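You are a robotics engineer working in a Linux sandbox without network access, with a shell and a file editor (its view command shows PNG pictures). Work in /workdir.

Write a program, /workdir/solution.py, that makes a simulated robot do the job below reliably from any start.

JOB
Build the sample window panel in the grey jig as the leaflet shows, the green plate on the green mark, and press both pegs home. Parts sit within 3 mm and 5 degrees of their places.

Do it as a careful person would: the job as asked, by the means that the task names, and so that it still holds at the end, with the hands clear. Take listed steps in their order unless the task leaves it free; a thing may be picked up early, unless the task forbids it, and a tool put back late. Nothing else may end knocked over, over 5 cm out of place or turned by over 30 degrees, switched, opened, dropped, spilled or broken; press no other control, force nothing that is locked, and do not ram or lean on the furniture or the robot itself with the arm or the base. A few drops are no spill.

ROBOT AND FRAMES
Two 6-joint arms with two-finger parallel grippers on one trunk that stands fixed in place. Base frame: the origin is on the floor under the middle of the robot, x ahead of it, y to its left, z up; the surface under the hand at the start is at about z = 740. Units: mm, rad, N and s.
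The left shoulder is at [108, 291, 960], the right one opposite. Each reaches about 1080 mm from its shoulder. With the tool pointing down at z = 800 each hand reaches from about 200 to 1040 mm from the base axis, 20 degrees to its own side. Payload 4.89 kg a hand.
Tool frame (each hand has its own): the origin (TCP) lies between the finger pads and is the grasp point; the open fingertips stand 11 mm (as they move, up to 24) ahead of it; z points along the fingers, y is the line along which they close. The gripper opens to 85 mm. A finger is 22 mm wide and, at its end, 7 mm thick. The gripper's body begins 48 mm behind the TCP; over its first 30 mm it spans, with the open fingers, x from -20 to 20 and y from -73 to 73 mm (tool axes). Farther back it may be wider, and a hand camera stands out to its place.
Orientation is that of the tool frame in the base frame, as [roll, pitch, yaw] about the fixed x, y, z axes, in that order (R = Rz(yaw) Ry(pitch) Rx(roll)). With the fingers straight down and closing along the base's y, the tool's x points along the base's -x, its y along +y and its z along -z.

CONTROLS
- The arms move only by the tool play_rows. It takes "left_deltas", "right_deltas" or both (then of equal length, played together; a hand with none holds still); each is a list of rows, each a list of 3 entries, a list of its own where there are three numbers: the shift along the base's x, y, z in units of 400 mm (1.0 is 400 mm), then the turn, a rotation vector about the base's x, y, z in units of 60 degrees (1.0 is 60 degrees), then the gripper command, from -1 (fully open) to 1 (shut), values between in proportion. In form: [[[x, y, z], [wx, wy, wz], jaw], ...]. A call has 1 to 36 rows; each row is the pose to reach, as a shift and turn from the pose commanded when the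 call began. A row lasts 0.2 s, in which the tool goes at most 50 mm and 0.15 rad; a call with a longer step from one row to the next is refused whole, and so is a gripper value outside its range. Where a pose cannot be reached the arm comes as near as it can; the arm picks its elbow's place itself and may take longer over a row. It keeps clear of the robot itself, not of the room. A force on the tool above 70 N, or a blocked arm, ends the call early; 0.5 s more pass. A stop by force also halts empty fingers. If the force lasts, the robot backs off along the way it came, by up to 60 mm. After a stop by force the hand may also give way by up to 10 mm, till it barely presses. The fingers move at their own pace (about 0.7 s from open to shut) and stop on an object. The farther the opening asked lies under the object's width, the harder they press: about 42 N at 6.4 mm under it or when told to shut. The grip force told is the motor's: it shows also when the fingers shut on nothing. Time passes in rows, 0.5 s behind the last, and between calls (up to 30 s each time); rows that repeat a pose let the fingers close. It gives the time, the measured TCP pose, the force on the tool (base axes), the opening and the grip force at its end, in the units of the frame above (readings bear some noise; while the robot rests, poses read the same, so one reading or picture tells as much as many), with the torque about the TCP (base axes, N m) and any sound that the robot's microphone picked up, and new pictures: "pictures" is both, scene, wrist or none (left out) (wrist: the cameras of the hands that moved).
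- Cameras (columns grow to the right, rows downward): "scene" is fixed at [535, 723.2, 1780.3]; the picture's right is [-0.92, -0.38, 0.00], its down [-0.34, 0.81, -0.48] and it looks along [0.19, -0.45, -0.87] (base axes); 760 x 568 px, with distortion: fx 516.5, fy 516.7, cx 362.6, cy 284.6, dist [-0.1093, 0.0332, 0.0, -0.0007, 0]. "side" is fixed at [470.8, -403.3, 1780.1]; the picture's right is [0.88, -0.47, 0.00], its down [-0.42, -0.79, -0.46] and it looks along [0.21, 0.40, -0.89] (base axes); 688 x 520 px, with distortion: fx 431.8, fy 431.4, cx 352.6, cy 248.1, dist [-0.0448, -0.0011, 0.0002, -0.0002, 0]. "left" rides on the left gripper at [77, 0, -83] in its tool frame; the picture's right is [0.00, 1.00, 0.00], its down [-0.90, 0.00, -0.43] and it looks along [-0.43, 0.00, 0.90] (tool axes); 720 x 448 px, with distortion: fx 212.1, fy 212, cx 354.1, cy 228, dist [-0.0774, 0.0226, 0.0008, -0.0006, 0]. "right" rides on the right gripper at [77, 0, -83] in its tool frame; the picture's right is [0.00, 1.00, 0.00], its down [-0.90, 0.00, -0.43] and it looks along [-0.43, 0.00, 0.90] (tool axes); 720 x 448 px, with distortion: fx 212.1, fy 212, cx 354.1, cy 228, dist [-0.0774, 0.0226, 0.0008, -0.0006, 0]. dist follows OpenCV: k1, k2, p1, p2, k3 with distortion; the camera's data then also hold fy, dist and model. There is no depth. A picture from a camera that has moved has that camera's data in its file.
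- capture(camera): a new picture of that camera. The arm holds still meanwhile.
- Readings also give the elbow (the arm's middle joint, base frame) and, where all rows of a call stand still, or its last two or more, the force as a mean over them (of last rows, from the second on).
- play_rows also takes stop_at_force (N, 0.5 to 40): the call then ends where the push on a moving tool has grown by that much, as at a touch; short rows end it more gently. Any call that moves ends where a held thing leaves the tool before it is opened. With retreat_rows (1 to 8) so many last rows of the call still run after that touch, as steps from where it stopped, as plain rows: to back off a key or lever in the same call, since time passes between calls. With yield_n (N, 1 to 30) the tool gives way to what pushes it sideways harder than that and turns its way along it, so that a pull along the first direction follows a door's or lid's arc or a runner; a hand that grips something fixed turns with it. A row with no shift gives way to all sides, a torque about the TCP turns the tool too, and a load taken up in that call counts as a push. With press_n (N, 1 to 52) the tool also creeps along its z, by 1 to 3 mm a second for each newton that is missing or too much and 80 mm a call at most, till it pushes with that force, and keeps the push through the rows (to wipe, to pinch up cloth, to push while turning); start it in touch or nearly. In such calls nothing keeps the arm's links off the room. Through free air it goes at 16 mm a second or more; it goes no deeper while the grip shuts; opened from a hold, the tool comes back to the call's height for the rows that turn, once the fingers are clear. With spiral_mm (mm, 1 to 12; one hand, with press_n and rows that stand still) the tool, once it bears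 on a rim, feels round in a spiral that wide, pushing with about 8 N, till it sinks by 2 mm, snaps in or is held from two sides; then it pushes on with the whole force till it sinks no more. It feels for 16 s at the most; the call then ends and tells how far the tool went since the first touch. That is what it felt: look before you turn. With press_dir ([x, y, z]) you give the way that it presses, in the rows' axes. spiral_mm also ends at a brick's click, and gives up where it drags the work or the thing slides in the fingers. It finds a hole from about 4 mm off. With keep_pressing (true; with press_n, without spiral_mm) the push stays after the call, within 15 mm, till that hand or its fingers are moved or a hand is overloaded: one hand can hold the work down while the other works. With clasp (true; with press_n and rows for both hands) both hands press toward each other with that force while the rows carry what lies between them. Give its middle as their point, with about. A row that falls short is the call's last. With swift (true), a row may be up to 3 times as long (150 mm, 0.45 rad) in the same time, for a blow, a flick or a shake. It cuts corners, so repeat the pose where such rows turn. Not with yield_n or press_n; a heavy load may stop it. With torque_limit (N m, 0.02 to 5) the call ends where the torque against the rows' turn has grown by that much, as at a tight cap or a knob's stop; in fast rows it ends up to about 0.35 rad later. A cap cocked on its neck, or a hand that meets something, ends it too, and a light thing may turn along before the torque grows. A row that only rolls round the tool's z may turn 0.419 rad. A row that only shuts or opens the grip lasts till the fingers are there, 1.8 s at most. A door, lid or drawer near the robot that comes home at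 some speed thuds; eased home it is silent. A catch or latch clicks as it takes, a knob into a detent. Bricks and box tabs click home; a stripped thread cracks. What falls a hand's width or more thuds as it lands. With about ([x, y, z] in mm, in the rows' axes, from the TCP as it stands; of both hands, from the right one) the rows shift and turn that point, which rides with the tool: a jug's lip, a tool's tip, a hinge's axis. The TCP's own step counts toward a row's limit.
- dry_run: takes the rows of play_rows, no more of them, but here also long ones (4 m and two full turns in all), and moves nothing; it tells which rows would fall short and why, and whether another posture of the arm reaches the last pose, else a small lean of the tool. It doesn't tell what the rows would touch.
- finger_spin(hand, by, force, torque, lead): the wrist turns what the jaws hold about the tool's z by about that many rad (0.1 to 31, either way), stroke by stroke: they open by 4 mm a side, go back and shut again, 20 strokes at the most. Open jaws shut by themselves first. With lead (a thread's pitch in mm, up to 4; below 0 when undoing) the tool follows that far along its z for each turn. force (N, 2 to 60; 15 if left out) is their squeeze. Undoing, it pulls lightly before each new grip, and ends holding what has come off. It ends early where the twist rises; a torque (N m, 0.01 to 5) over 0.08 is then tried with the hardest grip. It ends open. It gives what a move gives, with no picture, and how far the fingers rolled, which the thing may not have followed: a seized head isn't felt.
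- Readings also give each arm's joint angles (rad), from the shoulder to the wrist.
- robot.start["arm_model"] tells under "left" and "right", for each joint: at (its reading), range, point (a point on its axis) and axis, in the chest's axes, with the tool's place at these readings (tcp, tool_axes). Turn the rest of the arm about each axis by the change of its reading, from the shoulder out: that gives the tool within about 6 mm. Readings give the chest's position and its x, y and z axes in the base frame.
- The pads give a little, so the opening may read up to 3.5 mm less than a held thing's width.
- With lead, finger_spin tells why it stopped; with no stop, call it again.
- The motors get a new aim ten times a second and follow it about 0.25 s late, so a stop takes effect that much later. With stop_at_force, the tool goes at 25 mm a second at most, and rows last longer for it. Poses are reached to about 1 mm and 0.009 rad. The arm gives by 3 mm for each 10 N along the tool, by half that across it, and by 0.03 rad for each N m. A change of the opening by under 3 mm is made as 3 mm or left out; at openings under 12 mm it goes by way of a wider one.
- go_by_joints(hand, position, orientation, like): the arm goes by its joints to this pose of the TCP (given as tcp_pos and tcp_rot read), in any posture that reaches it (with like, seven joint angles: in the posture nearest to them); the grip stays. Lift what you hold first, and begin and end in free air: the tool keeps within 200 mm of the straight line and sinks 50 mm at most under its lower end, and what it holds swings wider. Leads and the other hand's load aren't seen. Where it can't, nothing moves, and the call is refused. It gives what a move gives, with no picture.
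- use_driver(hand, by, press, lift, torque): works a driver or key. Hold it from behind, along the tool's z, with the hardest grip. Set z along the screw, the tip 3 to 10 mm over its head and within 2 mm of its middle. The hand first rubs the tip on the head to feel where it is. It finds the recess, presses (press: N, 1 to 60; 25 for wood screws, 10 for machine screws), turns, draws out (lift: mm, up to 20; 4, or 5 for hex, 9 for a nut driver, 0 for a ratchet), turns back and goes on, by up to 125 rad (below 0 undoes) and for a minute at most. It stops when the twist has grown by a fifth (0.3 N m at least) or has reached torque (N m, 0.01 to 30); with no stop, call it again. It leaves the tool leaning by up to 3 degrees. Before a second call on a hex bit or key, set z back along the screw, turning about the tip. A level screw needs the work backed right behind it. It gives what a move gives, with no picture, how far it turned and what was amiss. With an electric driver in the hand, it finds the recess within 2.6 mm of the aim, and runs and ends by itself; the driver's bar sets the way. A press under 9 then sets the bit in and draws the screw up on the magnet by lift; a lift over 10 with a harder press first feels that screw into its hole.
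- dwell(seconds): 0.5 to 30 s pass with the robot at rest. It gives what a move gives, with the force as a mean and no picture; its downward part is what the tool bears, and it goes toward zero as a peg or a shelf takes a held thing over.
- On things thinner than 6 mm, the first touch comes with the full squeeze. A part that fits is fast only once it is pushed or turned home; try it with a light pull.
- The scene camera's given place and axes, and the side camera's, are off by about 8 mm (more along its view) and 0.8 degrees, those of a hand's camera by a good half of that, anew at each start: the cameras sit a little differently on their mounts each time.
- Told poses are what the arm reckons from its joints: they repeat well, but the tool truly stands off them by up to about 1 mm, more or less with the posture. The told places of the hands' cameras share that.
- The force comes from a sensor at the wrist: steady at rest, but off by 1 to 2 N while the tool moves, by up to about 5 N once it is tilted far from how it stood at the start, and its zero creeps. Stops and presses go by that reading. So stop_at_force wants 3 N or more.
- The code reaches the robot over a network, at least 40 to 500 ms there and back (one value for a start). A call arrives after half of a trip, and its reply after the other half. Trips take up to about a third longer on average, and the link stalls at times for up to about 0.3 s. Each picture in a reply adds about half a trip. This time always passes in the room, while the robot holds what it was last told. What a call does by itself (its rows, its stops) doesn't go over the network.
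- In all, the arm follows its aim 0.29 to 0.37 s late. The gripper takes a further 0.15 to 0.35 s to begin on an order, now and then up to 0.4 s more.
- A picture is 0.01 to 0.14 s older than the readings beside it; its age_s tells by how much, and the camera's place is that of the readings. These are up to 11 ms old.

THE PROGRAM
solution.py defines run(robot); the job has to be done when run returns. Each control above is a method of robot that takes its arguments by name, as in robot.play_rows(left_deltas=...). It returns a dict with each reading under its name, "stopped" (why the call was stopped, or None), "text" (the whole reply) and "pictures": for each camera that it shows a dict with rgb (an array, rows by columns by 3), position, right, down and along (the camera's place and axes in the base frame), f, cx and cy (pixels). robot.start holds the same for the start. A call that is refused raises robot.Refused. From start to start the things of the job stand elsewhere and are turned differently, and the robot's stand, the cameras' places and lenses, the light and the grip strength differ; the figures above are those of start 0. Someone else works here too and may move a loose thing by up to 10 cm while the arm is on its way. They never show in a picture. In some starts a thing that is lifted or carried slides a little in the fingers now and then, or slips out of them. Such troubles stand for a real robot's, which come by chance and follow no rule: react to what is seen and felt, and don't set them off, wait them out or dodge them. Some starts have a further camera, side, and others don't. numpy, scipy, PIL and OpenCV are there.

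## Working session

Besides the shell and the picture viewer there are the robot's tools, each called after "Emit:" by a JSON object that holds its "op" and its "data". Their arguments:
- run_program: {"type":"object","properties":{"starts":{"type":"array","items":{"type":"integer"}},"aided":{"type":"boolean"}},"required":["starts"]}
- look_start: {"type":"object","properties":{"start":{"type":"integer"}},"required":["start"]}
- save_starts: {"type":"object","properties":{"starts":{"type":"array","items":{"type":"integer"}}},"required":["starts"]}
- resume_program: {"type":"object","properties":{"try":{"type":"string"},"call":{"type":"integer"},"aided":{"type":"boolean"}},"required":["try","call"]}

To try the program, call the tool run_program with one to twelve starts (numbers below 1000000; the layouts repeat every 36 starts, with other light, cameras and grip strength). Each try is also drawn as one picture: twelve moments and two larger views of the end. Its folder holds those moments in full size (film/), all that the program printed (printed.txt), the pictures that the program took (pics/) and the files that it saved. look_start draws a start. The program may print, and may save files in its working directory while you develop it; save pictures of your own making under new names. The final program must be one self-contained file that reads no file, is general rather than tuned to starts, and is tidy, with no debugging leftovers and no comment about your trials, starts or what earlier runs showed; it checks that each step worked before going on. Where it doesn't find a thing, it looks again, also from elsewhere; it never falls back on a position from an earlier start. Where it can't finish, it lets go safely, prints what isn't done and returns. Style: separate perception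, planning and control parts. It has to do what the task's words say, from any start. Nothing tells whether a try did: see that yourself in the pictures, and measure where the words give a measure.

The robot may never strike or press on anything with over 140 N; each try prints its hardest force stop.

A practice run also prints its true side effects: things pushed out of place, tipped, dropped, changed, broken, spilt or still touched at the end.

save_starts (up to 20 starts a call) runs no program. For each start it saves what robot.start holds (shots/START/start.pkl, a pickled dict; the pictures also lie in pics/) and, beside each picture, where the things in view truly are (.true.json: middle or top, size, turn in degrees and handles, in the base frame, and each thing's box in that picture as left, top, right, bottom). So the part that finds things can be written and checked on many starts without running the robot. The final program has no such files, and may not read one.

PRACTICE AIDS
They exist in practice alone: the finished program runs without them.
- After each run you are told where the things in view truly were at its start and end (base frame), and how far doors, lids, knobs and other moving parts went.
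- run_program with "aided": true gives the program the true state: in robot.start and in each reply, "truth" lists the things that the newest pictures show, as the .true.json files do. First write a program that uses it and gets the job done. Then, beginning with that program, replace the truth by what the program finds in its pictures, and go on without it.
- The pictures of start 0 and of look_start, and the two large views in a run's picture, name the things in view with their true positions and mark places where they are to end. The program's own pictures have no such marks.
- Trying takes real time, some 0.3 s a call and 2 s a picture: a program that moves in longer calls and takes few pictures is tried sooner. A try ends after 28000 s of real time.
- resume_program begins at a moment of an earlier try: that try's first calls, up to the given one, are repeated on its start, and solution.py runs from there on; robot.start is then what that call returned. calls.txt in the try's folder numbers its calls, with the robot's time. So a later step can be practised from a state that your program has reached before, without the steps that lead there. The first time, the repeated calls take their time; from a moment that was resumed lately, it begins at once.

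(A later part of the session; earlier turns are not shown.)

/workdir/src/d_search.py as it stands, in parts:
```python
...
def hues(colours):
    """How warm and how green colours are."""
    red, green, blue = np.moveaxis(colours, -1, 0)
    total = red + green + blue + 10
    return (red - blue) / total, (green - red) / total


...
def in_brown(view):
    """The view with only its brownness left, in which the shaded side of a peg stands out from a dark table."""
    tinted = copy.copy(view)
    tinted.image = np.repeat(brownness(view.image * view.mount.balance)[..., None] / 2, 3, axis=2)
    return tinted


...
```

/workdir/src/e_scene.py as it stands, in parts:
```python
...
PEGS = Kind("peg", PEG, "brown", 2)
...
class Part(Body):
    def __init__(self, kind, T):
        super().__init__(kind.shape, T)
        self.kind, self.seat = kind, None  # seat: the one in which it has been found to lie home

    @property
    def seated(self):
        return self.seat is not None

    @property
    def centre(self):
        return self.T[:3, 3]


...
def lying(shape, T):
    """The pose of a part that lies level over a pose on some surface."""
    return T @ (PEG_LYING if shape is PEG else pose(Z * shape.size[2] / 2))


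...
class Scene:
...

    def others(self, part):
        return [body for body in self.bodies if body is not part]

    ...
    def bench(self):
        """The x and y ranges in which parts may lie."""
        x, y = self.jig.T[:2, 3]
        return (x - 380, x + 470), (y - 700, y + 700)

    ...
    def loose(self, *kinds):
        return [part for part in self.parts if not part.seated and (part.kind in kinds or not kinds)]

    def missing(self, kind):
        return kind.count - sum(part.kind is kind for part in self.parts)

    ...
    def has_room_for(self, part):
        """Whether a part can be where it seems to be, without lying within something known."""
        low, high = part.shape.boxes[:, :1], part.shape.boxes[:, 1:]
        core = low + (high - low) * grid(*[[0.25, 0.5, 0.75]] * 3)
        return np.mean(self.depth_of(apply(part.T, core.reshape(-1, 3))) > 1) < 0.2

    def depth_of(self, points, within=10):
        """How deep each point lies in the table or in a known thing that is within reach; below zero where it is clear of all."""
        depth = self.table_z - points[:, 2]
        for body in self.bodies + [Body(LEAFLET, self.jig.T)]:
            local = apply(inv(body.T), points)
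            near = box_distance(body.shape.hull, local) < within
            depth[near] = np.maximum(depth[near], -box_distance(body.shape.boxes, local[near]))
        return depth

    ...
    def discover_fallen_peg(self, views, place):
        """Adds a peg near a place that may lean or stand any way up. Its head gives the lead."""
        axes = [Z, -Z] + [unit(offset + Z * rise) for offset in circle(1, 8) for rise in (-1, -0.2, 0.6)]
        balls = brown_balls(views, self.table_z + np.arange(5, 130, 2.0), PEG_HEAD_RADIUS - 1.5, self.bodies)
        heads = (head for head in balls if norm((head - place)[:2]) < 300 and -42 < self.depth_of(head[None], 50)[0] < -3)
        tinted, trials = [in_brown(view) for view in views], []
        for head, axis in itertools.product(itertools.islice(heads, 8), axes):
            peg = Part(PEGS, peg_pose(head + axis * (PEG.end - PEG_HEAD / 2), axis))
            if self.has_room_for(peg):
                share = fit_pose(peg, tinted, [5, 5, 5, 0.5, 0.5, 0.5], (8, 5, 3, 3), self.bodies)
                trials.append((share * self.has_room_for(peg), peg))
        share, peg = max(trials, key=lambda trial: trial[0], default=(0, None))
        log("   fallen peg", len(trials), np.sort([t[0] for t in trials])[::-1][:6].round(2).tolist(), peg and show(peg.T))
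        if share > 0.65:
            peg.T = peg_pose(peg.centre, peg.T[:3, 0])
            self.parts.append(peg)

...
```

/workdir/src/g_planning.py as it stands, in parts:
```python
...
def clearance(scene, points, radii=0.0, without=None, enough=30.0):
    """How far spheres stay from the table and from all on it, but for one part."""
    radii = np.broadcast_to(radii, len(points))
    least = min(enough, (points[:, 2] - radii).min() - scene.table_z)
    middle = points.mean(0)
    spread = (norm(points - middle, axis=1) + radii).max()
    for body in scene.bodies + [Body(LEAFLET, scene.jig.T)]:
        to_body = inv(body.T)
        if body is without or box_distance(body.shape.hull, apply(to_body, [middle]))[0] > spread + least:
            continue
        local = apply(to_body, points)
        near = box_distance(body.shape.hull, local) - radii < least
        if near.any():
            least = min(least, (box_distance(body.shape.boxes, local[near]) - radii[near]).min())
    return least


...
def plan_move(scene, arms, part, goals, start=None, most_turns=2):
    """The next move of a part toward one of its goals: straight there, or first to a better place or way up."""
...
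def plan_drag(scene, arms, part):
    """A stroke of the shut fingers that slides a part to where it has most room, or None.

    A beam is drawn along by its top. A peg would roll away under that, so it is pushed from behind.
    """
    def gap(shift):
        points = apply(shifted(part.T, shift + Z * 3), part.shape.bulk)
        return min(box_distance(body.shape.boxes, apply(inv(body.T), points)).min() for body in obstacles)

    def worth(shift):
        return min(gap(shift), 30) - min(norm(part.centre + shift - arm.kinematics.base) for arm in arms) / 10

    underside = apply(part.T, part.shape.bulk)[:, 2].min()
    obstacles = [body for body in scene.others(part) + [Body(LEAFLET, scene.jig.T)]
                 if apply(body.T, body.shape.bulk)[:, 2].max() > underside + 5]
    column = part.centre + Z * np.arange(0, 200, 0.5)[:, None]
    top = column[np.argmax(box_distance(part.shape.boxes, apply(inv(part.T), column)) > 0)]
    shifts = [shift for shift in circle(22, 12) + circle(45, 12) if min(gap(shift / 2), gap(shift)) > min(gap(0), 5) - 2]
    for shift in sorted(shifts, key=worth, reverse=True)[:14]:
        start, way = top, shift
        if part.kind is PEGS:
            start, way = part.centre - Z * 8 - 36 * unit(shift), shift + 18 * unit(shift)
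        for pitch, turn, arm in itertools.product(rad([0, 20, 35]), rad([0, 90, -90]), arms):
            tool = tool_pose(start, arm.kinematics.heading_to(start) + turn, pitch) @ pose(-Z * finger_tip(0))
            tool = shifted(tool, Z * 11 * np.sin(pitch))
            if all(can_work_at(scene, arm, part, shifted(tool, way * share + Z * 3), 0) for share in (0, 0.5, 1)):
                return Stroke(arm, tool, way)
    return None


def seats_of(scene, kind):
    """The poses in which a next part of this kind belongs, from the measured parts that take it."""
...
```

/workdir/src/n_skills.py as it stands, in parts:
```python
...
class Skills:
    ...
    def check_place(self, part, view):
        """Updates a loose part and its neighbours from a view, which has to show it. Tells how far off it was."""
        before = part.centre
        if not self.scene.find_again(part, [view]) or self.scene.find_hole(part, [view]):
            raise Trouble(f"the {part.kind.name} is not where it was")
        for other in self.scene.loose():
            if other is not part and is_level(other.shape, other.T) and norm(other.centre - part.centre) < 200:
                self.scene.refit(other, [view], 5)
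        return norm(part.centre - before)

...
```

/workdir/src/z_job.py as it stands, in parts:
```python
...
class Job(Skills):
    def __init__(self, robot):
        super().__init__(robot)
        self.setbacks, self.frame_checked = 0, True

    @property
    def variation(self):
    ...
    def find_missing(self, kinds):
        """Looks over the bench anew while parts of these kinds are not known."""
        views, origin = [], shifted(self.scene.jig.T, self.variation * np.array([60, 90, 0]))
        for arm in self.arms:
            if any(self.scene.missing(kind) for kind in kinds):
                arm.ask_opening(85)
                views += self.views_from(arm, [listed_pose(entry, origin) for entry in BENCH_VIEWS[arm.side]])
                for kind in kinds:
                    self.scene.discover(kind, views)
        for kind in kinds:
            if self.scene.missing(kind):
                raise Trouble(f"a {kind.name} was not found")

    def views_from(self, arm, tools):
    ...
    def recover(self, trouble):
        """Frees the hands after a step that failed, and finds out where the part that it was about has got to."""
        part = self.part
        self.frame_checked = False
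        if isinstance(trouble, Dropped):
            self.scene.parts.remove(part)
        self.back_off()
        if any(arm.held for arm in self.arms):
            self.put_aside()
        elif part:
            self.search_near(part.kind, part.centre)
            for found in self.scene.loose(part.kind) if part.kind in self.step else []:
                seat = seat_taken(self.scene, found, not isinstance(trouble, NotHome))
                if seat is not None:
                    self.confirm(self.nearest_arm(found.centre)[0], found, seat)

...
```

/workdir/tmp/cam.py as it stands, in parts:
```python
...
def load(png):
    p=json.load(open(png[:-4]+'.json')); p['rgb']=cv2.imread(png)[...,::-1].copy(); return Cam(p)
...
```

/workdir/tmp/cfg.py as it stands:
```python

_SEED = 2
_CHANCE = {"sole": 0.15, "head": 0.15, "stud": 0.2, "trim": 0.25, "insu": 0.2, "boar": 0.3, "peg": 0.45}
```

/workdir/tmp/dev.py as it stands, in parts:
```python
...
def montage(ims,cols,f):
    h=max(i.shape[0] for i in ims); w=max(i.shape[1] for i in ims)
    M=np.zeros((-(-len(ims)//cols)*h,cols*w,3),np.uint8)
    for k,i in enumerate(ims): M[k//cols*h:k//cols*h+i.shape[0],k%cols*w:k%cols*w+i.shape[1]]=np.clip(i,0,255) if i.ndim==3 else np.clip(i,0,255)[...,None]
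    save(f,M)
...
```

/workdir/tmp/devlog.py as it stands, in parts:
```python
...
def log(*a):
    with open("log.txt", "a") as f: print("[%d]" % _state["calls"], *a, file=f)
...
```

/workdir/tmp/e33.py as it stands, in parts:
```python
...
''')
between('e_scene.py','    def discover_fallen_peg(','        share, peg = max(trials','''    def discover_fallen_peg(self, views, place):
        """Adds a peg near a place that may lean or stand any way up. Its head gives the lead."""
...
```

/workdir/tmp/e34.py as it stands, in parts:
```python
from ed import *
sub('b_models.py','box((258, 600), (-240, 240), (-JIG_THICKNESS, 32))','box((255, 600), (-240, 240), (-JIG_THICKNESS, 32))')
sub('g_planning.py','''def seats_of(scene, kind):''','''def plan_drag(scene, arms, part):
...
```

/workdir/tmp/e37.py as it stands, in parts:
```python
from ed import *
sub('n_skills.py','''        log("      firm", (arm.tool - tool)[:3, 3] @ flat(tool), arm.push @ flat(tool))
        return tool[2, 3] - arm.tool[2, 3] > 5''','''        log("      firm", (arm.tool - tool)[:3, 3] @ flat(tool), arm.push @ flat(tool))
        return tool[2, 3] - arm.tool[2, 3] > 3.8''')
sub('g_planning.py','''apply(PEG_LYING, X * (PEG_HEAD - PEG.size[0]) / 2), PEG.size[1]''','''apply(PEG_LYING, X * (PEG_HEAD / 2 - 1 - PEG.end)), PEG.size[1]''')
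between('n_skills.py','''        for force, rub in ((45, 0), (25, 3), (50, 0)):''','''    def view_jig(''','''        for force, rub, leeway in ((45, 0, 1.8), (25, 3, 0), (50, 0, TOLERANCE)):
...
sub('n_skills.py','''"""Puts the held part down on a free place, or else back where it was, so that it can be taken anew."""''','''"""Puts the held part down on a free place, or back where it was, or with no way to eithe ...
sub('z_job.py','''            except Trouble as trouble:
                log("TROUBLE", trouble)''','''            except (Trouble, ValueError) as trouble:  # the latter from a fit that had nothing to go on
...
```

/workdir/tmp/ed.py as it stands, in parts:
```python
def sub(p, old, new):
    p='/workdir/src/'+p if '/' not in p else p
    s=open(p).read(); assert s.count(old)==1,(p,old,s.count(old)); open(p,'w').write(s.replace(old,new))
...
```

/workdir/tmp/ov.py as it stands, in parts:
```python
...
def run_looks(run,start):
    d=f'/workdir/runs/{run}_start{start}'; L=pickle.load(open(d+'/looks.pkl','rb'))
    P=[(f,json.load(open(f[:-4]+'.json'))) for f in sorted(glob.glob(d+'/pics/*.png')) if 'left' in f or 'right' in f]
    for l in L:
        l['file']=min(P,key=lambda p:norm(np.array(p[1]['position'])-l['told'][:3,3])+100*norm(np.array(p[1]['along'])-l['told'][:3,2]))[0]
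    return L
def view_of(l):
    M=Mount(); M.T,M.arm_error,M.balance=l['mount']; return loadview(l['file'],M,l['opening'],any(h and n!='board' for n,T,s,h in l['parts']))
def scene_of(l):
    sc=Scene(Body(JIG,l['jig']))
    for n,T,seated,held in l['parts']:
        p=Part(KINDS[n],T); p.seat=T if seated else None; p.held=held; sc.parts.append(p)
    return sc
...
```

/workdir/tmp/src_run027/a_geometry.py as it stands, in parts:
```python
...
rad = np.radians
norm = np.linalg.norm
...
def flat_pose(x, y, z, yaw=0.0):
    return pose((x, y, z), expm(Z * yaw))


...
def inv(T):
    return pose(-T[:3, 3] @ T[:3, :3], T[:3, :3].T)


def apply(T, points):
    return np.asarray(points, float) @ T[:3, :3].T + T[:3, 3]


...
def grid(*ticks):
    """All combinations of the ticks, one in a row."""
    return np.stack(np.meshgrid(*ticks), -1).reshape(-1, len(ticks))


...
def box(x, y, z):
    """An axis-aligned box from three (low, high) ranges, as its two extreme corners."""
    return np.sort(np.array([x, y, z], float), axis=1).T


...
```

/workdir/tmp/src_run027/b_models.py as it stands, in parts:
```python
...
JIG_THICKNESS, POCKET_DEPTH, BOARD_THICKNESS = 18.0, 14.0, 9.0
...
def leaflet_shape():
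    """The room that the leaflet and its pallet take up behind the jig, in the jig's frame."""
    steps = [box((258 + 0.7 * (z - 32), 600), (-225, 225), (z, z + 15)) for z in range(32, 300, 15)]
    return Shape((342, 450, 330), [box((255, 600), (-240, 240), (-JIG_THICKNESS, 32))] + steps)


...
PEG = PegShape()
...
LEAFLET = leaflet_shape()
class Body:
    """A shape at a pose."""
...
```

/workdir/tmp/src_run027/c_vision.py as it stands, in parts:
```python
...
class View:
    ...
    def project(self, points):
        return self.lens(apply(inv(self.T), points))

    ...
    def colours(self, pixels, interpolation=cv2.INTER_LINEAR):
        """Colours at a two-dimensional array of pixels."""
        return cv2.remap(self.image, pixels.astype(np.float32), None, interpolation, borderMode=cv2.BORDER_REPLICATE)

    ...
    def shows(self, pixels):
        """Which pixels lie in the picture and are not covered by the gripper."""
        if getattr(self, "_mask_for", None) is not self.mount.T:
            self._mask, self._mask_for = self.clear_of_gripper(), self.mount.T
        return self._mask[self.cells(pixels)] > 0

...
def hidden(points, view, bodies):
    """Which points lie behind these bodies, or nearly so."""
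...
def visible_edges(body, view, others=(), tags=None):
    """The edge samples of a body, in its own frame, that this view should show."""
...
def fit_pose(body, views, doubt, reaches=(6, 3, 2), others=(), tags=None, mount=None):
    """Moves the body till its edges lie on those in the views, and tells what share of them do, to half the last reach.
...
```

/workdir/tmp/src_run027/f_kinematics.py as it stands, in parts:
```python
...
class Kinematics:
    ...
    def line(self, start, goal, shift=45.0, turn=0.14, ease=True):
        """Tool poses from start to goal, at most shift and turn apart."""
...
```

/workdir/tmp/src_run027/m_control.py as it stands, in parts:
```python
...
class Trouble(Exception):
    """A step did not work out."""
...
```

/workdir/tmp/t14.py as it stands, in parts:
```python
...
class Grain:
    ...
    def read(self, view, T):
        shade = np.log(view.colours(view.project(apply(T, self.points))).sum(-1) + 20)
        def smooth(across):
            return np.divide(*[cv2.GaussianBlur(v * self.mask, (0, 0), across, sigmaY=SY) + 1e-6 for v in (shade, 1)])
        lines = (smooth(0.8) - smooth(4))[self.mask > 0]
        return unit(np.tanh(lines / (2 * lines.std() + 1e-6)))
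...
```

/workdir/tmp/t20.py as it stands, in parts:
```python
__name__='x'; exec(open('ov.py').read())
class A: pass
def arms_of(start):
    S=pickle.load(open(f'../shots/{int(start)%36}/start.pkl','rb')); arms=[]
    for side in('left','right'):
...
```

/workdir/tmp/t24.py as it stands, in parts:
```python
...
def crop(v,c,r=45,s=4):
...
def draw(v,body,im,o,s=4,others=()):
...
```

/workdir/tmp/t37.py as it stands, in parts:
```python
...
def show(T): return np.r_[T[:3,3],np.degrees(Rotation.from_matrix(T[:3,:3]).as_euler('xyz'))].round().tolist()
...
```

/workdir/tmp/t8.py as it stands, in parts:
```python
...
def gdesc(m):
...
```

```bash
cd /workdir/tmp && awk -F'[][]' '$2>=427 && $2<=545' ../runs/028_start25/log.txt | cut -c1-170 | grep -v "False" | head -30; python3 - <<'E'
import sys; sys.argv=['x']
__name__='x'; exec(open('t24.py').read())
for l in run_looks('028',25):
    if 425<l['call']<530: print(l['call'],[show(T).round(0).tolist() for n,T,s,h in l['parts'] if n=='peg'])
E
```

```text
[427] HARNESS DROP 2 11 [728.81, 272.15, 907.8, -66.02, 89.82, -6.1]
[427] TROUBLE the peg has been dropped
[445]    fallen peg 144 [0.57, 0.56, 0.55, 0.55, 0.54, 0.54] [974.76, 285.91, 789.81, -1.11, -13.11, 95.35]
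[460] TROUBLE a peg was not found
[479]    fallen peg 137 [0.62, 0.59, 0.59, 0.57, 0.56, 0.56] [979.77, 175.26, 787.17, 0.85, -5.43, 90.86]
[494] TROUBLE a peg was not found
[513]    fallen peg 32 [0.55, 0.51, 0.48, 0.46, 0.43, 0.42] [681.98, 162.12, 802.75, 44.03, 82.6, -133.67]
[523] TROUBLE the peg is not where it was
[542]    fallen peg 155 [0.61, 0.57, 0.56, 0.55, 0.52, 0.5] [872.85, -270.3, 743.61, -14.45, 4.98, 98.55]
429 [[1027.0, 479.0, 750.0, 0.0, 10.0, 152.0]]
431 [[1027.0, 479.0, 750.0, 0.0, 10.0, 152.0]]
433 [[1027.0, 479.0, 750.0, 0.0, 10.0, 152.0]]
435 [[1027.0, 479.0, 750.0, 0.0, 10.0, 152.0]]
437 [[1027.0, 479.0, 750.0, 0.0, 10.0, 152.0]]
439 [[1027.0, 479.0, 750.0, 0.0, 10.0, 152.0]]
442 [[1027.0, 479.0, 750.0, 0.0, 10.0, 152.0]]
445 [[1027.0, 479.0, 750.0, 0.0, 10.0, 152.0]]
447 [[1027.0, 479.0, 750.0, 0.0, 10.0, 152.0]]
449 [[1027.0, 479.0, 750.0, 0.0, 10.0, 152.0]]
451 [[1027.0, 479.0, 750.0, 0.0, 10.0, 152.0]]
453 [[1027.0, 479.0, 750.0, 0.0, 10.0, 152.0]]
456 [[1027.0, 479.0, 750.0, 0.0, 10.0, 152.0]]
458 [[1027.0, 479.0, 750.0, 0.0, 10.0, 152.0]]
460 [[1027.0, 479.0, 750.0, 0.0, 10.0, 152.0]]
463 [[1027.0, 479.0, 750.0, 0.0, 10.0, 152.0]]
465 [[1027.0, 479.0, 750.0, 0.0, 10.0, 152.0]]
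467 [[1027.0, 479.0, 750.0, 0.0, 10.0, 152.0]]
469 [[1027.0, 479.0, 750.0, 0.0, 10.0, 152.0]]
471 [[1027.0, 479.0, 750.0, 0.0, 10.0, 152.0]]
473 [[1027.0, 479.0, 750.0, 0.0, 10.0, 152.0]]
476 [[1027.0, 479.0, 750.0, 0.0, 10.0, 152.0]]
479 [[1027.0, 479.0, 750.0, 0.0, 10.0, 152.0]]
481 [[1027.0, 479.0, 750.0, 0.0, 10.0, 152.0]]
483 [[1027.0, 479.0, 750.0, 0.0, 10.0, 152.0]]
485 [[1027.0, 479.0, 750.0, 0.0, 10.0, 152.0]]
487 [[1027.0, 479.0, 750.0, 0.0, 10.0, 152.0]]
490 [[1027.0, 479.0, 750.0, 0.0, 10.0, 152.0]]
492 [[1027.0, 479.0, 750.0, 0.0, 10.0, 152.0]]
494 [[1027.0, 479.0, 750.0, 0.0, 10.0, 152.0]]
497 [[1027.0, 479.0, 750.0, 0.0, 10.0, 152.0]]
499 [[1027.0, 479.0, 750.0, 0.0, 10.0, 152.0]]
501 [[1027.0, 479.0, 750.0, 0.0, 10.0, 152.0]]
503 [[1027.0, 479.0, 750.0, 0.0, 10.0, 152.0]]
505 [[1027.0, 479.0, 750.0, 0.0, 10.0, 152.0]]
507 [[1027.0, 479.0, 750.0, 0.0, 10.0, 152.0]]
510 [[1027.0, 479.0, 750.0, 0.0, 10.0, 152.0]]
513 [[1027.0, 479.0, 750.0, 0.0, 10.0, 152.0]]
515 [[1027.0, 479.0, 750.0, 0.0, 10.0, 152.0]]
517 [[1027.0, 479.0, 750.0, 0.0, 10.0, 152.0]]
519 [[1027.0, 479.0, 750.0, 0.0, 10.0, 152.0]]
521 [[1027.0, 479.0, 750.0, 0.0, 10.0, 152.0]]
523 [[1027.0, 479.0, 750.0, 0.0, 10.0, 152.0], [658.0, -219.0, 750.0, 0.0, 10.0, -92.0]]
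527 [[1027.0, 479.0, 750.0, 0.0, 10.0, 152.0], [658.0, -219.0, 750.0, 0.0, 10.0, -92.0]]
529 [[1027.0, 479.0, 750.0, 0.0, 10.0, 152.0], [658.0, -219.0, 750.0, 0.0, 10.0, -92.0]]
```

```bash
cd /workdir/tmp && python3 - <<'E'
from ed import *
sub('n_skills.py','''        """Updates a loose part and its neighbours from a view, which has to show it. Tells how far off it was."""
        before = part.centre
''','''        """Updates a loose part and its neighbours from a view, which has to show it unless it is hidden. Tells how far off it was."""
        before = part.centre
        if len(visible_edges(part, view, self.scene.others(part))[0]) < 22:
            return 0.0
''')
sub('z_job.py','''        self.setbacks, self.frame_checked = 0, True
''','''        self.setbacks, self.frame_checked = 0, True
        self.lost = {}  # for each kind, the part that fell last, as it was then
''')
sub('z_job.py','''            if self.scene.missing(kind):
                raise Trouble(f"a {kind.name} was not found")''','''            if self.scene.missing(kind):
                self.part = self.lost.get(kind)
                raise Trouble(f"a {kind.name} was not found")''')
sub('z_job.py','''            self.scene.parts.remove(part)
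''','''            self.scene.parts.remove(part)
            self.lost[part.kind] = part
''')
E
cat > t46.py <<'E'
__name__='x'; exec(open('t24.py').read())
for l in run_looks('028',24):
    if l['call'] in (514,516,532,534):
        v=view_of(l); sc=scene_of(l); p=sc.loose(PEGS)[0]; print(l['call'],len(visible_edges(p,v,sc.others(p))[0]),len(visible_edges(p,v)[0]))
C=[]
for d in sorted(glob.glob('/workdir/runs/027_start*')):
    run,st=d[14:].split('_start')
    calls=[int(x.split(']')[0][1:]) for x in open(d+'/log.txt') if 'refit peg' in x]
    for l in run_looks(run,st):
        if l['call'] in calls:
            v=view_of(l); sc=scene_of(l); P=sc.loose(PEGS)
            if P: p=min(P,key=lambda p:norm(p.centre-v.eye)); C.append(len(visible_edges(p,v,sc.others(p))[0]))
print(sorted(C))
for l in run_looks('028',19):
    if 520<l['call']<580: print(l['call'],[show(inv(l['jig'])@T).round(0).tolist() for n,T,s,h in l['parts'] if n=='peg' and not s])
E
python3 t46.py; python3 ov.py 028 19 450 536 548 562
```

```text
514 23 50
516 2 48
532 25 50
534 3 47
[26, 26, 26, 26, 26, 26, 26, 26, 26, 26, 26, 26, 26, 26, 26, 26, 26, 26, 27, 27, 27, 28, 30, 32, 41, 42, 42, 42, 42, 42, 42, 42, 42, 42, 42, 42, 42, 42, 42, 43, 43, 43, 43, 44, 44, 44, 44, 44, 48, 48, 48, 48, 48, 50, 50, 50, 50, 50, 52, 54, 54, 54, 54, 54, 54, 54, 54, 54]
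522 []
525 []
528 [[479.0, 471.0, -10.0, 0.0, 21.0, 80.0]]
530 [[479.0, 471.0, -10.0, 0.0, 21.0, 80.0]]
532 [[479.0, 471.0, -10.0, 0.0, 21.0, 80.0]]
534 [[479.0, 471.0, -10.0, 0.0, 21.0, 80.0]]
536 [[479.0, 471.0, -10.0, 0.0, 21.0, 80.0]]
538 [[479.0, 471.0, -10.0, 0.0, 21.0, 80.0]]
540 [[482.0, 473.0, -10.0, 0.0, 21.0, 81.0]]
542 [[482.0, 473.0, -10.0, 0.0, 21.0, 81.0]]
544 [[482.0, 473.0, -10.0, 0.0, 21.0, 81.0]]
546 [[482.0, 473.0, -10.0, 0.0, 21.0, 81.0]]
548 [[482.0, 473.0, -10.0, 0.0, 21.0, 81.0]]
551 []
554 [[479.0, 321.0, -7.0, -0.0, -37.0, 134.0]]
556 [[479.0, 321.0, -7.0, -0.0, -37.0, 134.0]]
558 [[479.0, 321.0, -7.0, -0.0, -37.0, 134.0]]
560 [[479.0, 321.0, -7.0, -0.0, -37.0, 134.0]]
562 [[479.0, 321.0, -7.0, -0.0, -37.0, 134.0]]
565 []
568 [[475.0, 517.0, -6.0, -0.0, -37.0, -136.0]]
570 [[475.0, 517.0, -6.0, -0.0, -37.0, -136.0]]
572 [[475.0, 517.0, -6.0, -0.0, -37.0, -136.0]]
574 [[475.0, 517.0, -6.0, -0.0, -37.0, -136.0]]
576 [[475.0, 517.0, -6.0, -0.0, -37.0, -136.0]]
578 [[475.0, 517.0, -6.0, -0.0, -37.0, -136.0]]
```

View /workdir/tmp/a.png

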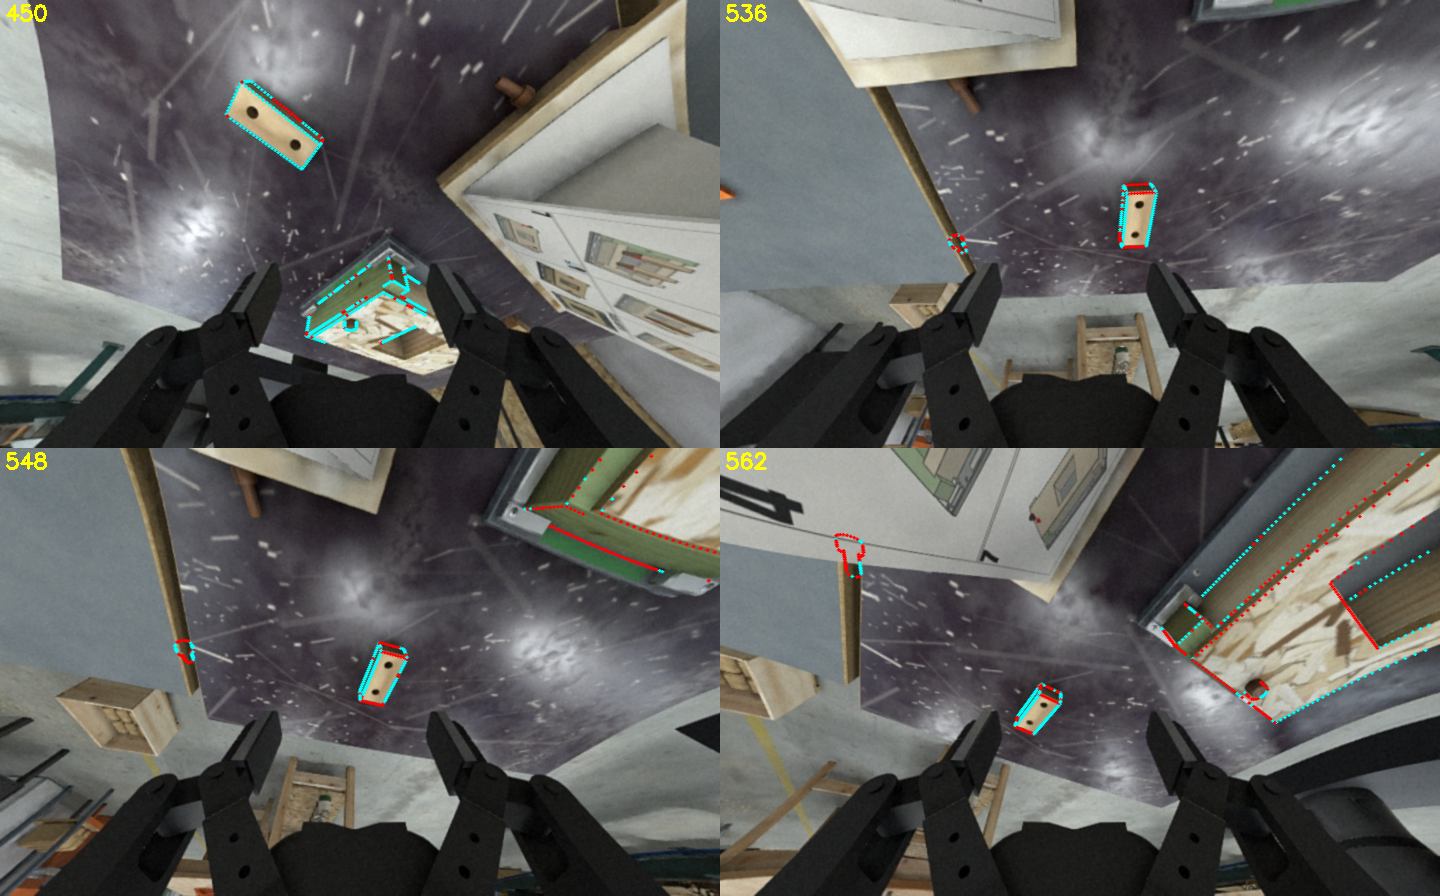

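```bash
cd /workdir/tmp && grep -E "peg has (slipped|been dropped)" ../runs/02[2-8]_*/log.txt | sed 's/..\/runs\///; s/_start/\//; s/\/log.txt:\[/\//; s/\].*//' | tr '\n' ' '; grep -h "fallen peg" ../runs/02[5-7]_*/log.txt ../runs/028_start{18,21,22,23,26,28}/log.txt | cut -c1-140 | head -20; cat t18.py | head -30
```

```text
023/22/405 023/22/473 023/22/547 023/35/501 024/42/445 024/42/602 028/18/461 028/19/391 028/19/445 028/21/472 028/22/509 028/22/598 028/22/622 028/24/499 028/25/427 028/26/500 028/28/433 028/29/447 """t18.py RUN START FIRSTCALL kind [nviews]: review on the ring views"""
__name__='x'; exec(open('ov.py').read())
def test(run,start,first,kname,n=6):
    L=[l for l in run_looks(run,start) if l['call']>=first][:n]; V=[view_of(l) for l in L]; sc=scene_of(L[0]); k=[v for v in KINDS.values() if v.name.startswith(kname)][0]
    place=(V[0].mount.arm_error@V[0].told_tool)[:3,3]*[1,1,0]+Z*780; old=list(sc.parts); t=time.time(); _dbg[:]=[],[],[]
    sc.review(V,place,k); leads,guesses,trials=_dbg; new=[p for p in sc.parts if p not in old]
    print(run,start,first,k.name,'%.0fs'%(time.time()-t),len(leads),[round(t[0],2) for t in trials][:12],'gone',[p.kind.name for p in old if p not in sc.parts],[(p.kind.name,show(p.T).round(1)) for p in new])
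    ims=[]
    for v in V:
        im=overlay(v,new,sc.bodies,s=1,mask=False)
        for i,e in enumerate(leads if '-l' in sys.argv else []):
            p=v.project(e); cv2.line(im,*[tuple(np.clip(q,-999,999).astype(int)) for q in p],(255,0,255) if i<4 else (80,80,255),1)
        ims.append(im)
    return ims
a=[x for x in sys.argv[1:] if x[0]!='-']
if a: montage(test(a[0],a[1],int(a[2]),a[3],int((a+[6])[4])),2,'a.png')
```

```bash
cd /workdir/tmp && cat > t47.py <<'E'
"""general peg finder after each recorded drop"""
__name__='x'; exec(open('t24.py').read())
sys.argv.append('-v'); ims=[]
for a in [x for x in sys.argv[1:] if '/' in x]:
    run,s,c=a.split('/'); L=[l for l in run_looks(run,s) if l['call']>=int(c)][:6]
    L=[l for i,l in enumerate(L) if l['call']-L[0]['call']<=2*i+1]
    V=[view_of(l) for l in L]; sc=scene_of(L[0])
    place=(V[0].mount.arm_error@V[0].told_tool)[:3,3]
    n=len(sc.parts); t=time.time(); print(a,len(L),end=''); sc.discover_fallen_peg(V,place)
    for p in sc.parts[n:]:
        k=0
        for v in V:
            if not v.shows(v.project(p.centre[None]))[0] or hidden(p.centre[None],v,sc.others(p))[0] or k==2: continue
            im,o=crop(v,p.centre,30,3); draw(in_brown(v),p,im,o,3,sc.others(p)); cv2.putText(im,a,(2,14),0,.45,(255,255,0),1); ims.append(im); k+=1
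if ims: montage(ims,8,sys.argv[1])
E
(python3 t47.py a.png 023/22/405 023/22/473 023/22/547 023/35/501 024/42/445 024/42/602 028/18/461 028/19/391 028/19/445 > l0.txt 2>&1 &  python3 t47.py b.png 028/21/472 028/22/509 028/22/598 028/22/622 028/24/499 028/25/427 028/26/500 028/28/433 028/29/447 > l4.txt 2>&1; wait); cat l0.txt l4.txt | cut -c1-150
```

```text
023/22/405 6   fallen peg 166 [0.96, 0.57, 0.56, 0.56, 0.55, 0.55] [886.01 475.06 749.09  10.59  11.88 -59.54]
023/22/473 6   fallen peg 137 [0.96, 0.73, 0.66, 0.63, 0.62, 0.58] [497.12 204.47 749.18 -12.61  13.36  52.68]
023/22/547 6   fallen peg 161 [0.86, 0.72, 0.61, 0.58, 0.58, 0.56] [ 725.97  231.23  838.79   -8.12   11.44 -155.  ]
023/35/501 6   fallen peg 171 [0.9, 0.62, 0.62, 0.61, 0.6, 0.59] [724.27 267.5  757.92   1.59  59.49  90.29]
024/42/445 6   fallen peg 154 [0.91, 0.58, 0.57, 0.57, 0.57, 0.55] [433.9   51.01 748.75  -4.43  11.01 -62.03]
024/42/602 6   fallen peg 148 [0.97, 0.77, 0.72, 0.6, 0.59, 0.58] [501.14  83.26 766.97  -6.44  10.81 117.3 ]
028/18/461 6   fallen peg 166 [0.93, 0.92, 0.66, 0.66, 0.63, 0.61] [943.63 304.75 749.63  -4.29  11.62 -84.13]
028/19/391 6   fallen peg 163 [0.94, 0.94, 0.54, 0.54, 0.54, 0.53] [499.01  97.96 749.08 -11.39  11.45  91.1 ]
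028/19/445 6   fallen peg 155 [0.53, 0.48, 0.47, 0.47, 0.47, 0.46] [1152.44  552.36  757.12  -19.58   39.82   51.42]
028/21/472 6   fallen peg 161 [0.9, 0.9, 0.9, 0.89, 0.78, 0.56] [946.99 184.42 749.01  10.89  14.86  83.4 ]
028/22/509 6   fallen peg 171 [0.95, 0.57, 0.57, 0.54, 0.54, 0.52] [593.25 424.37 748.7   -0.57  11.98  58.64]
028/22/598 6   fallen peg 177 [0.97, 0.67, 0.54, 0.54, 0.52, 0.52] [ 552.31  354.2   748.19   -4.45   11.06 -123.26]
028/22/622 6   fallen peg 169 [0.95, 0.94, 0.63, 0.6, 0.6, 0.58] [598.5  402.34 748.47 -10.31  12.68  34.11]
028/24/499 6   fallen peg 162 [0.97, 0.7, 0.7, 0.68, 0.67, 0.59] [713.47  92.08 767.23  -2.82  10.03 178.53]
028/25/427 6   fallen peg 160 [0.94, 0.62, 0.62, 0.57, 0.56, 0.56] [729.54 287.79 849.35 -92.31  89.12  80.67]
028/26/500 6   fallen peg 163 [0.98, 0.97, 0.67, 0.65, 0.62, 0.59] [861.62 730.6  749.39   4.01  11.01  82.99]
028/28/433 6   fallen peg 167 [0.97, 0.94, 0.55, 0.54, 0.53, 0.53] [482.68 313.95 747.98   2.94  11.39  82.35]
028/29/447 6   fallen peg 180 [0.95, 0.61, 0.59, 0.58, 0.58, 0.56] [738.37 -34.93 848.83 116.95  89.04 -64.28]
```

```bash
cd /workdir/tmp && cat > t48.py <<'E'
__name__='x'; exec(open('t24.py').read())
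L=[l for l in run_looks('028',19) if l['call']>=445][:6]; V=[view_of(l) for l in L]; sc=scene_of(L[0])
print([l['call'] for l in L], show(sc.jig.T))
best=[]
for yaw in range(0,360,20):
    p=Part(PEGS,lying(PEG,flat_pose(1063,406,sc.table_z,rad(yaw))))
    vs=[in_brown(v) for v in V if not hidden(p.centre[None],v,[Body(LEAFLET,sc.jig.T)])[0]]
    s=fit_pose(p,vs,[5,5,1,.01,.01,.5],(8,5,3,3),sc.bodies); best.append((s,p))
s,p=max(best,key=lambda t:t[0]); print(s,len(vs),show(inv(sc.jig.T)@p.T), sc.has_room_for(p), sc.depth_of(apply(p.T,-X*14.5)[None],50))
ims=[]
for v in V:
    a,o=crop(v,p.centre,35,3); draw(in_brown(v),p,a,o,3); ims.append(a)
for v in V:
    w,g=hues(v.image*v.mount.balance); t=copy.copy(v); t.image=np.repeat(np.clip(np.minimum(w,-1.6*g)*700,0,255)[...,None],3,2); ims.append(crop(t,p.centre,35,3)[0])
for v in V:
    w,g=hues(v.image*v.mount.balance); t=copy.copy(v); t.image=np.repeat(np.clip(-g*1200,0,255)[...,None],3,2); ims.append(crop(t,p.centre,35,3)[0])
montage(ims,6,'a.png')
sc.parts.append(p); arms=arms_of(19); t=time.time()
m=plan_move(sc,arms,p,seats_of(sc,PEGS)); print(m and gdesc(m),time.time()-t); d=plan_drag(sc,arms,p); print(d and (d.arm.side,d.way,show(d.tool)))
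E
python3 t48.py
```

```text
[448, 450, 452, 454, 456, 458] [680.09 159.83 758.02  -0.     0.     0.14]
0.7870370370370371 4 [381.29 246.29  -8.57  -0.03  10.07 102.1 ] False [7.67]
None 0.013898611068725586
None
```

View /workdir/tmp/a.png

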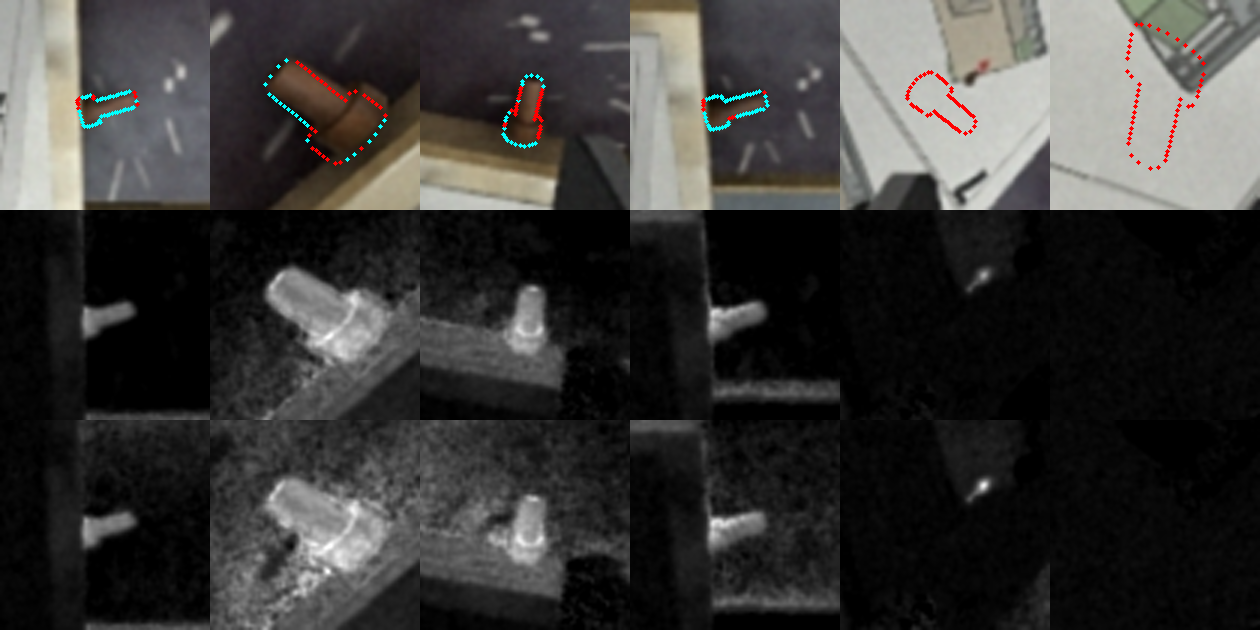

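```bash
cd /workdir/tmp && python3 - <<'E'
import json,glob,numpy as np
d=json.load(open(glob.glob('../shots/19/pics/*scene.true.json')[0])); 
T=d if isinstance(d,list) else d.get('things',d)
for t in T: print(str(t)[:230])
E
```

```text
{'name': 'sole plate', 'centre': [551.0, 554.0, 771.0], 'size': [240.0, 38.0, 63.0], 'yaw': 176.0, 'tilt': 0, 'foot_top_z': [740.0, 803.0], 'box': [379, 325, 490, 388]}
{'name': 'head plate', 'centre': [571.0, 685.0, 771.0], 'size': [240.0, 38.0, 63.0], 'yaw': 146.0, 'tilt': 0, 'foot_top_z': [740.0, 803.0], 'box': [395, 383, 521, 434]}
{'name': 'wall stud', 'centre': [903.0, 504.0, 771.0], 'size': [299.0, 38.0, 63.0], 'yaw': 88.0, 'tilt': 0, 'foot_top_z': [740.0, 803.0], 'box': [237, 330, 302, 470]}
{'name': 'window trimmer', 'centre': [879.0, 211.0, 771.0], 'size': [139.0, 38.0, 63.0], 'yaw': -95.0, 'tilt': 0, 'foot_top_z': [740.0, 803.0], 'box': [220, 261, 253, 325]}
{'name': 'insulation block', 'centre': [430.0, -327.0, 770.0], 'size': [46.0, 122.0, 61.0], 'yaw': 53.0, 'tilt': 0, 'foot_top_z': [740.0, 801.0], 'box': [306, 106, 349, 136]}
{'name': 'wall stud', 'centre': [700.0, 468.0, 771.0], 'size': [299.0, 38.0, 63.0], 'yaw': 170.0, 'tilt': 0, 'foot_top_z': [740.0, 803.0], 'box': [282, 320, 424, 380]}
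{'name': 'window trimmer', 'centre': [904.0, 37.0, 771.0], 'size': [139.0, 38.0, 63.0], 'yaw': -95.0, 'tilt': 0, 'foot_top_z': [740.0, 803.0], 'box': [191, 217, 220, 276]}
{'name': 'insulation block', 'centre': [894.0, -326.0, 770.0], 'size': [46.0, 122.0, 61.0], 'yaw': 86.0, 'tilt': 0, 'foot_top_z': [740.0, 801.0], 'box': [149, 143, 198, 179]}
{'name': 'sheathing board', 'centre': [725.0, -170.0, 776.0], 'size': [360.0, 200.0, 9.0], 'yaw': 0.0, 'tilt': 0, 'foot_top_z': [772.0, 781.0], 'box': [174, 138, 324, 218]}
{'name': 'oak peg', 'centre': [1044.0, 444.0, 749.0], 'size': [21.0, 21.0, 41.0], 'yaw': 101.0, 'tilt': 80, 'foot_top_z': [733.0, 765.0], 'box': [183, 397, 205, 407]}
{'name': 'oak peg', 'centre': [879.0, 713.0, 749.0], 'size': [21.0, 21.0, 41.0], 'yaw': 125.0, 'tilt': 80, 'foot_top_z': [731.0, 767.0], 'box': [309, 478, 330, 496]}
```

```bash
cd /workdir/tmp && cat > t49.py <<'E'
__name__='x'; exec(open('t24.py').read())
def ortho(V,J,z,xr,yr):
    xs,ys=np.arange(*xr,1.0),np.arange(*yr,1.0); P=apply(J,grid(ys,xs,[z])[:,[1,0,2]]).reshape(len(xs),len(ys),3)
    out=[]
    for v in V:
        px=v.project(P); c=v.colours(px); c[~v.shows(px)]=0; out.append(c)
    return out
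ims=[]
for run,s in (('027',72),('027',80),('027',87),('028',19)):
    L=run_looks(run,s); L=[l for l in L if l['call']<35]; J=run_looks(run,s)[-1]['jig']; M={l['side']:l['mount'] for l in run_looks(run,s)}
    for l in L: l['mount']=M[l['side']]
    V=[view_of(l) for l in L]
    for sy in (1,-1):
        c=apply(J,[300,sy*330,0]); W=sorted(V,key=lambda v:norm((v.eye-c)[:2]))[:2]
        for o in ortho(W,J,0,(230,480),(130,330) if sy>0 else (-330,-130)):
            o=np.ascontiguousarray(o.astype(np.uint8)); y0=130 if sy>0 else -330
            cv2.line(o,(sy*225-y0,0),(sy*225-y0,250),(0,255,0),1); cv2.line(o,(0,25),(200,25),(0,255,0),1); ims.append(o)
montage(ims,8,'a.png')
E
python3 t49.py
```

```text
(no output)
```

View /workdir/tmp/a.png

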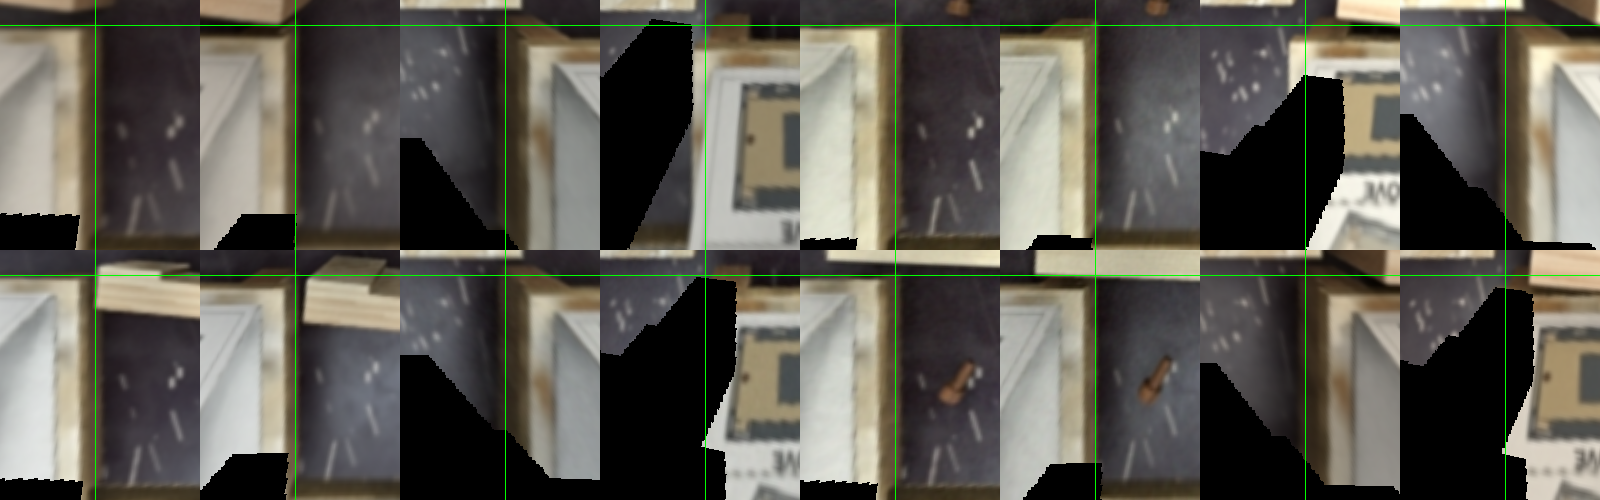

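```bash
cd /workdir/tmp && python3 - <<'E'
from ed import *
sub('b_models.py','(-225, 225), (z, z + 15))','(-216, 216), (z, z + 15))')
sub('b_models.py','box((255, 600), (-240, 240), (-JIG_THICKNESS, 32))','box((255, 600), (-224, 224), (-JIG_THICKNESS, 32))')
sub('e_scene.py','''    def others(self, part):''','''    @property
    def obstacles(self):
        return self.bodies + [Body(LEAFLET, self.jig.T)]

    def others(self, part):''')
sub('e_scene.py','''        for body in self.bodies + [Body(LEAFLET, self.jig.T)]:''','''        for body in self.obstacles:''')
sub('g_planning.py','''    for body in scene.bodies + [Body(LEAFLET, scene.jig.T)]:''','''    for body in scene.obstacles:''')
sub('g_planning.py','''    obstacles = [body for body in scene.others(part) + [Body(LEAFLET, scene.jig.T)]
                 if apply(body.T, body.shape.bulk)[:, 2].max() > underside + 5]''','''    obstacles = [body for body in scene.obstacles
                 if body is not part and apply(body.T, body.shape.bulk)[:, 2].max() > underside + 5]''')
sub('e_scene.py','PEG_HEAD_RADIUS - 1.5, self.bodies)','PEG_HEAD_RADIUS - 1.5, self.obstacles)')
sub('e_scene.py','(8, 5, 3, 3), self.bodies)','(8, 5, 3, 3), self.obstacles)')
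sub('e_scene.py','''        if share > 0.65:
            peg.T''','''        if share > 0.78:
            peg.T''')
sub('e_scene.py','''        heads = (head for head in balls if norm((head - place)[:2]) < 300 and -42 < self.depth_of(head[None], 50)[0] < -3)
''','''        heads = (head for head in balls if norm((head - place)[:2]) < 300 and head[0] < self.bench[0][1] - 20
                 and -42 < self.depth_of(head[None], 50)[0] < -3)
''')
sub('g_planning.py','itertools.product(rad([0, 20, 35]), rad([0, 90, -90]), arms)','itertools.product(rad([0, 20, 35, 50]), rad([0, 90, -90, 40, -40]), arms)')
E
python3 t47.py a.png 028/19/445; python3 t48.py
```

```text
028/19/445 6   fallen peg 145 [0.8, 0.79, 0.78, 0.76, 0.75, 0.67] [1060.69  406.95  749.62   -1.62   12.03  101.  ]
[448, 450, 452, 454, 456, 458] [680.09 159.83 758.02  -0.     0.     0.14]
0.7870370370370371 4 [381.29 246.29  -8.57  -0.03  10.07 102.1 ] True [-8.33]
L* c14.8 (s6 p-36 r-9 d6) 0.76212477684021
('left', array([40.,  0.,  0.]), array([1014.22,  416.16,  767.61,  180.  ,   35.  ,  139.24]))
```

```bash
cd /workdir/tmp && python3 - <<'E'
from ed import *
sub('e_scene.py','if share > 0.78:\n            peg.T','if share > 0.72:\n            peg.T')
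sub('n_skills.py','[0]) < 22:','[0]) < 18:')
E
cd .. && ./build.sh tmp/devlog.py tmp/cfg.py tmp/drops.py && python3 tmp/lint.py
```

```text
undefined {}
unknown attrs {'arm': 1893, 'goal': 1899, 'final': 2165, 'face': 1383, 'width': 1408, 'grasp': 1858, 'cost': 2416, 'SIDEWAYS': 592, 'GRAIN_STEPS': 602, 'start': 1420, '_replace': 2183}
unused []
long lines 15 lines 2500
```

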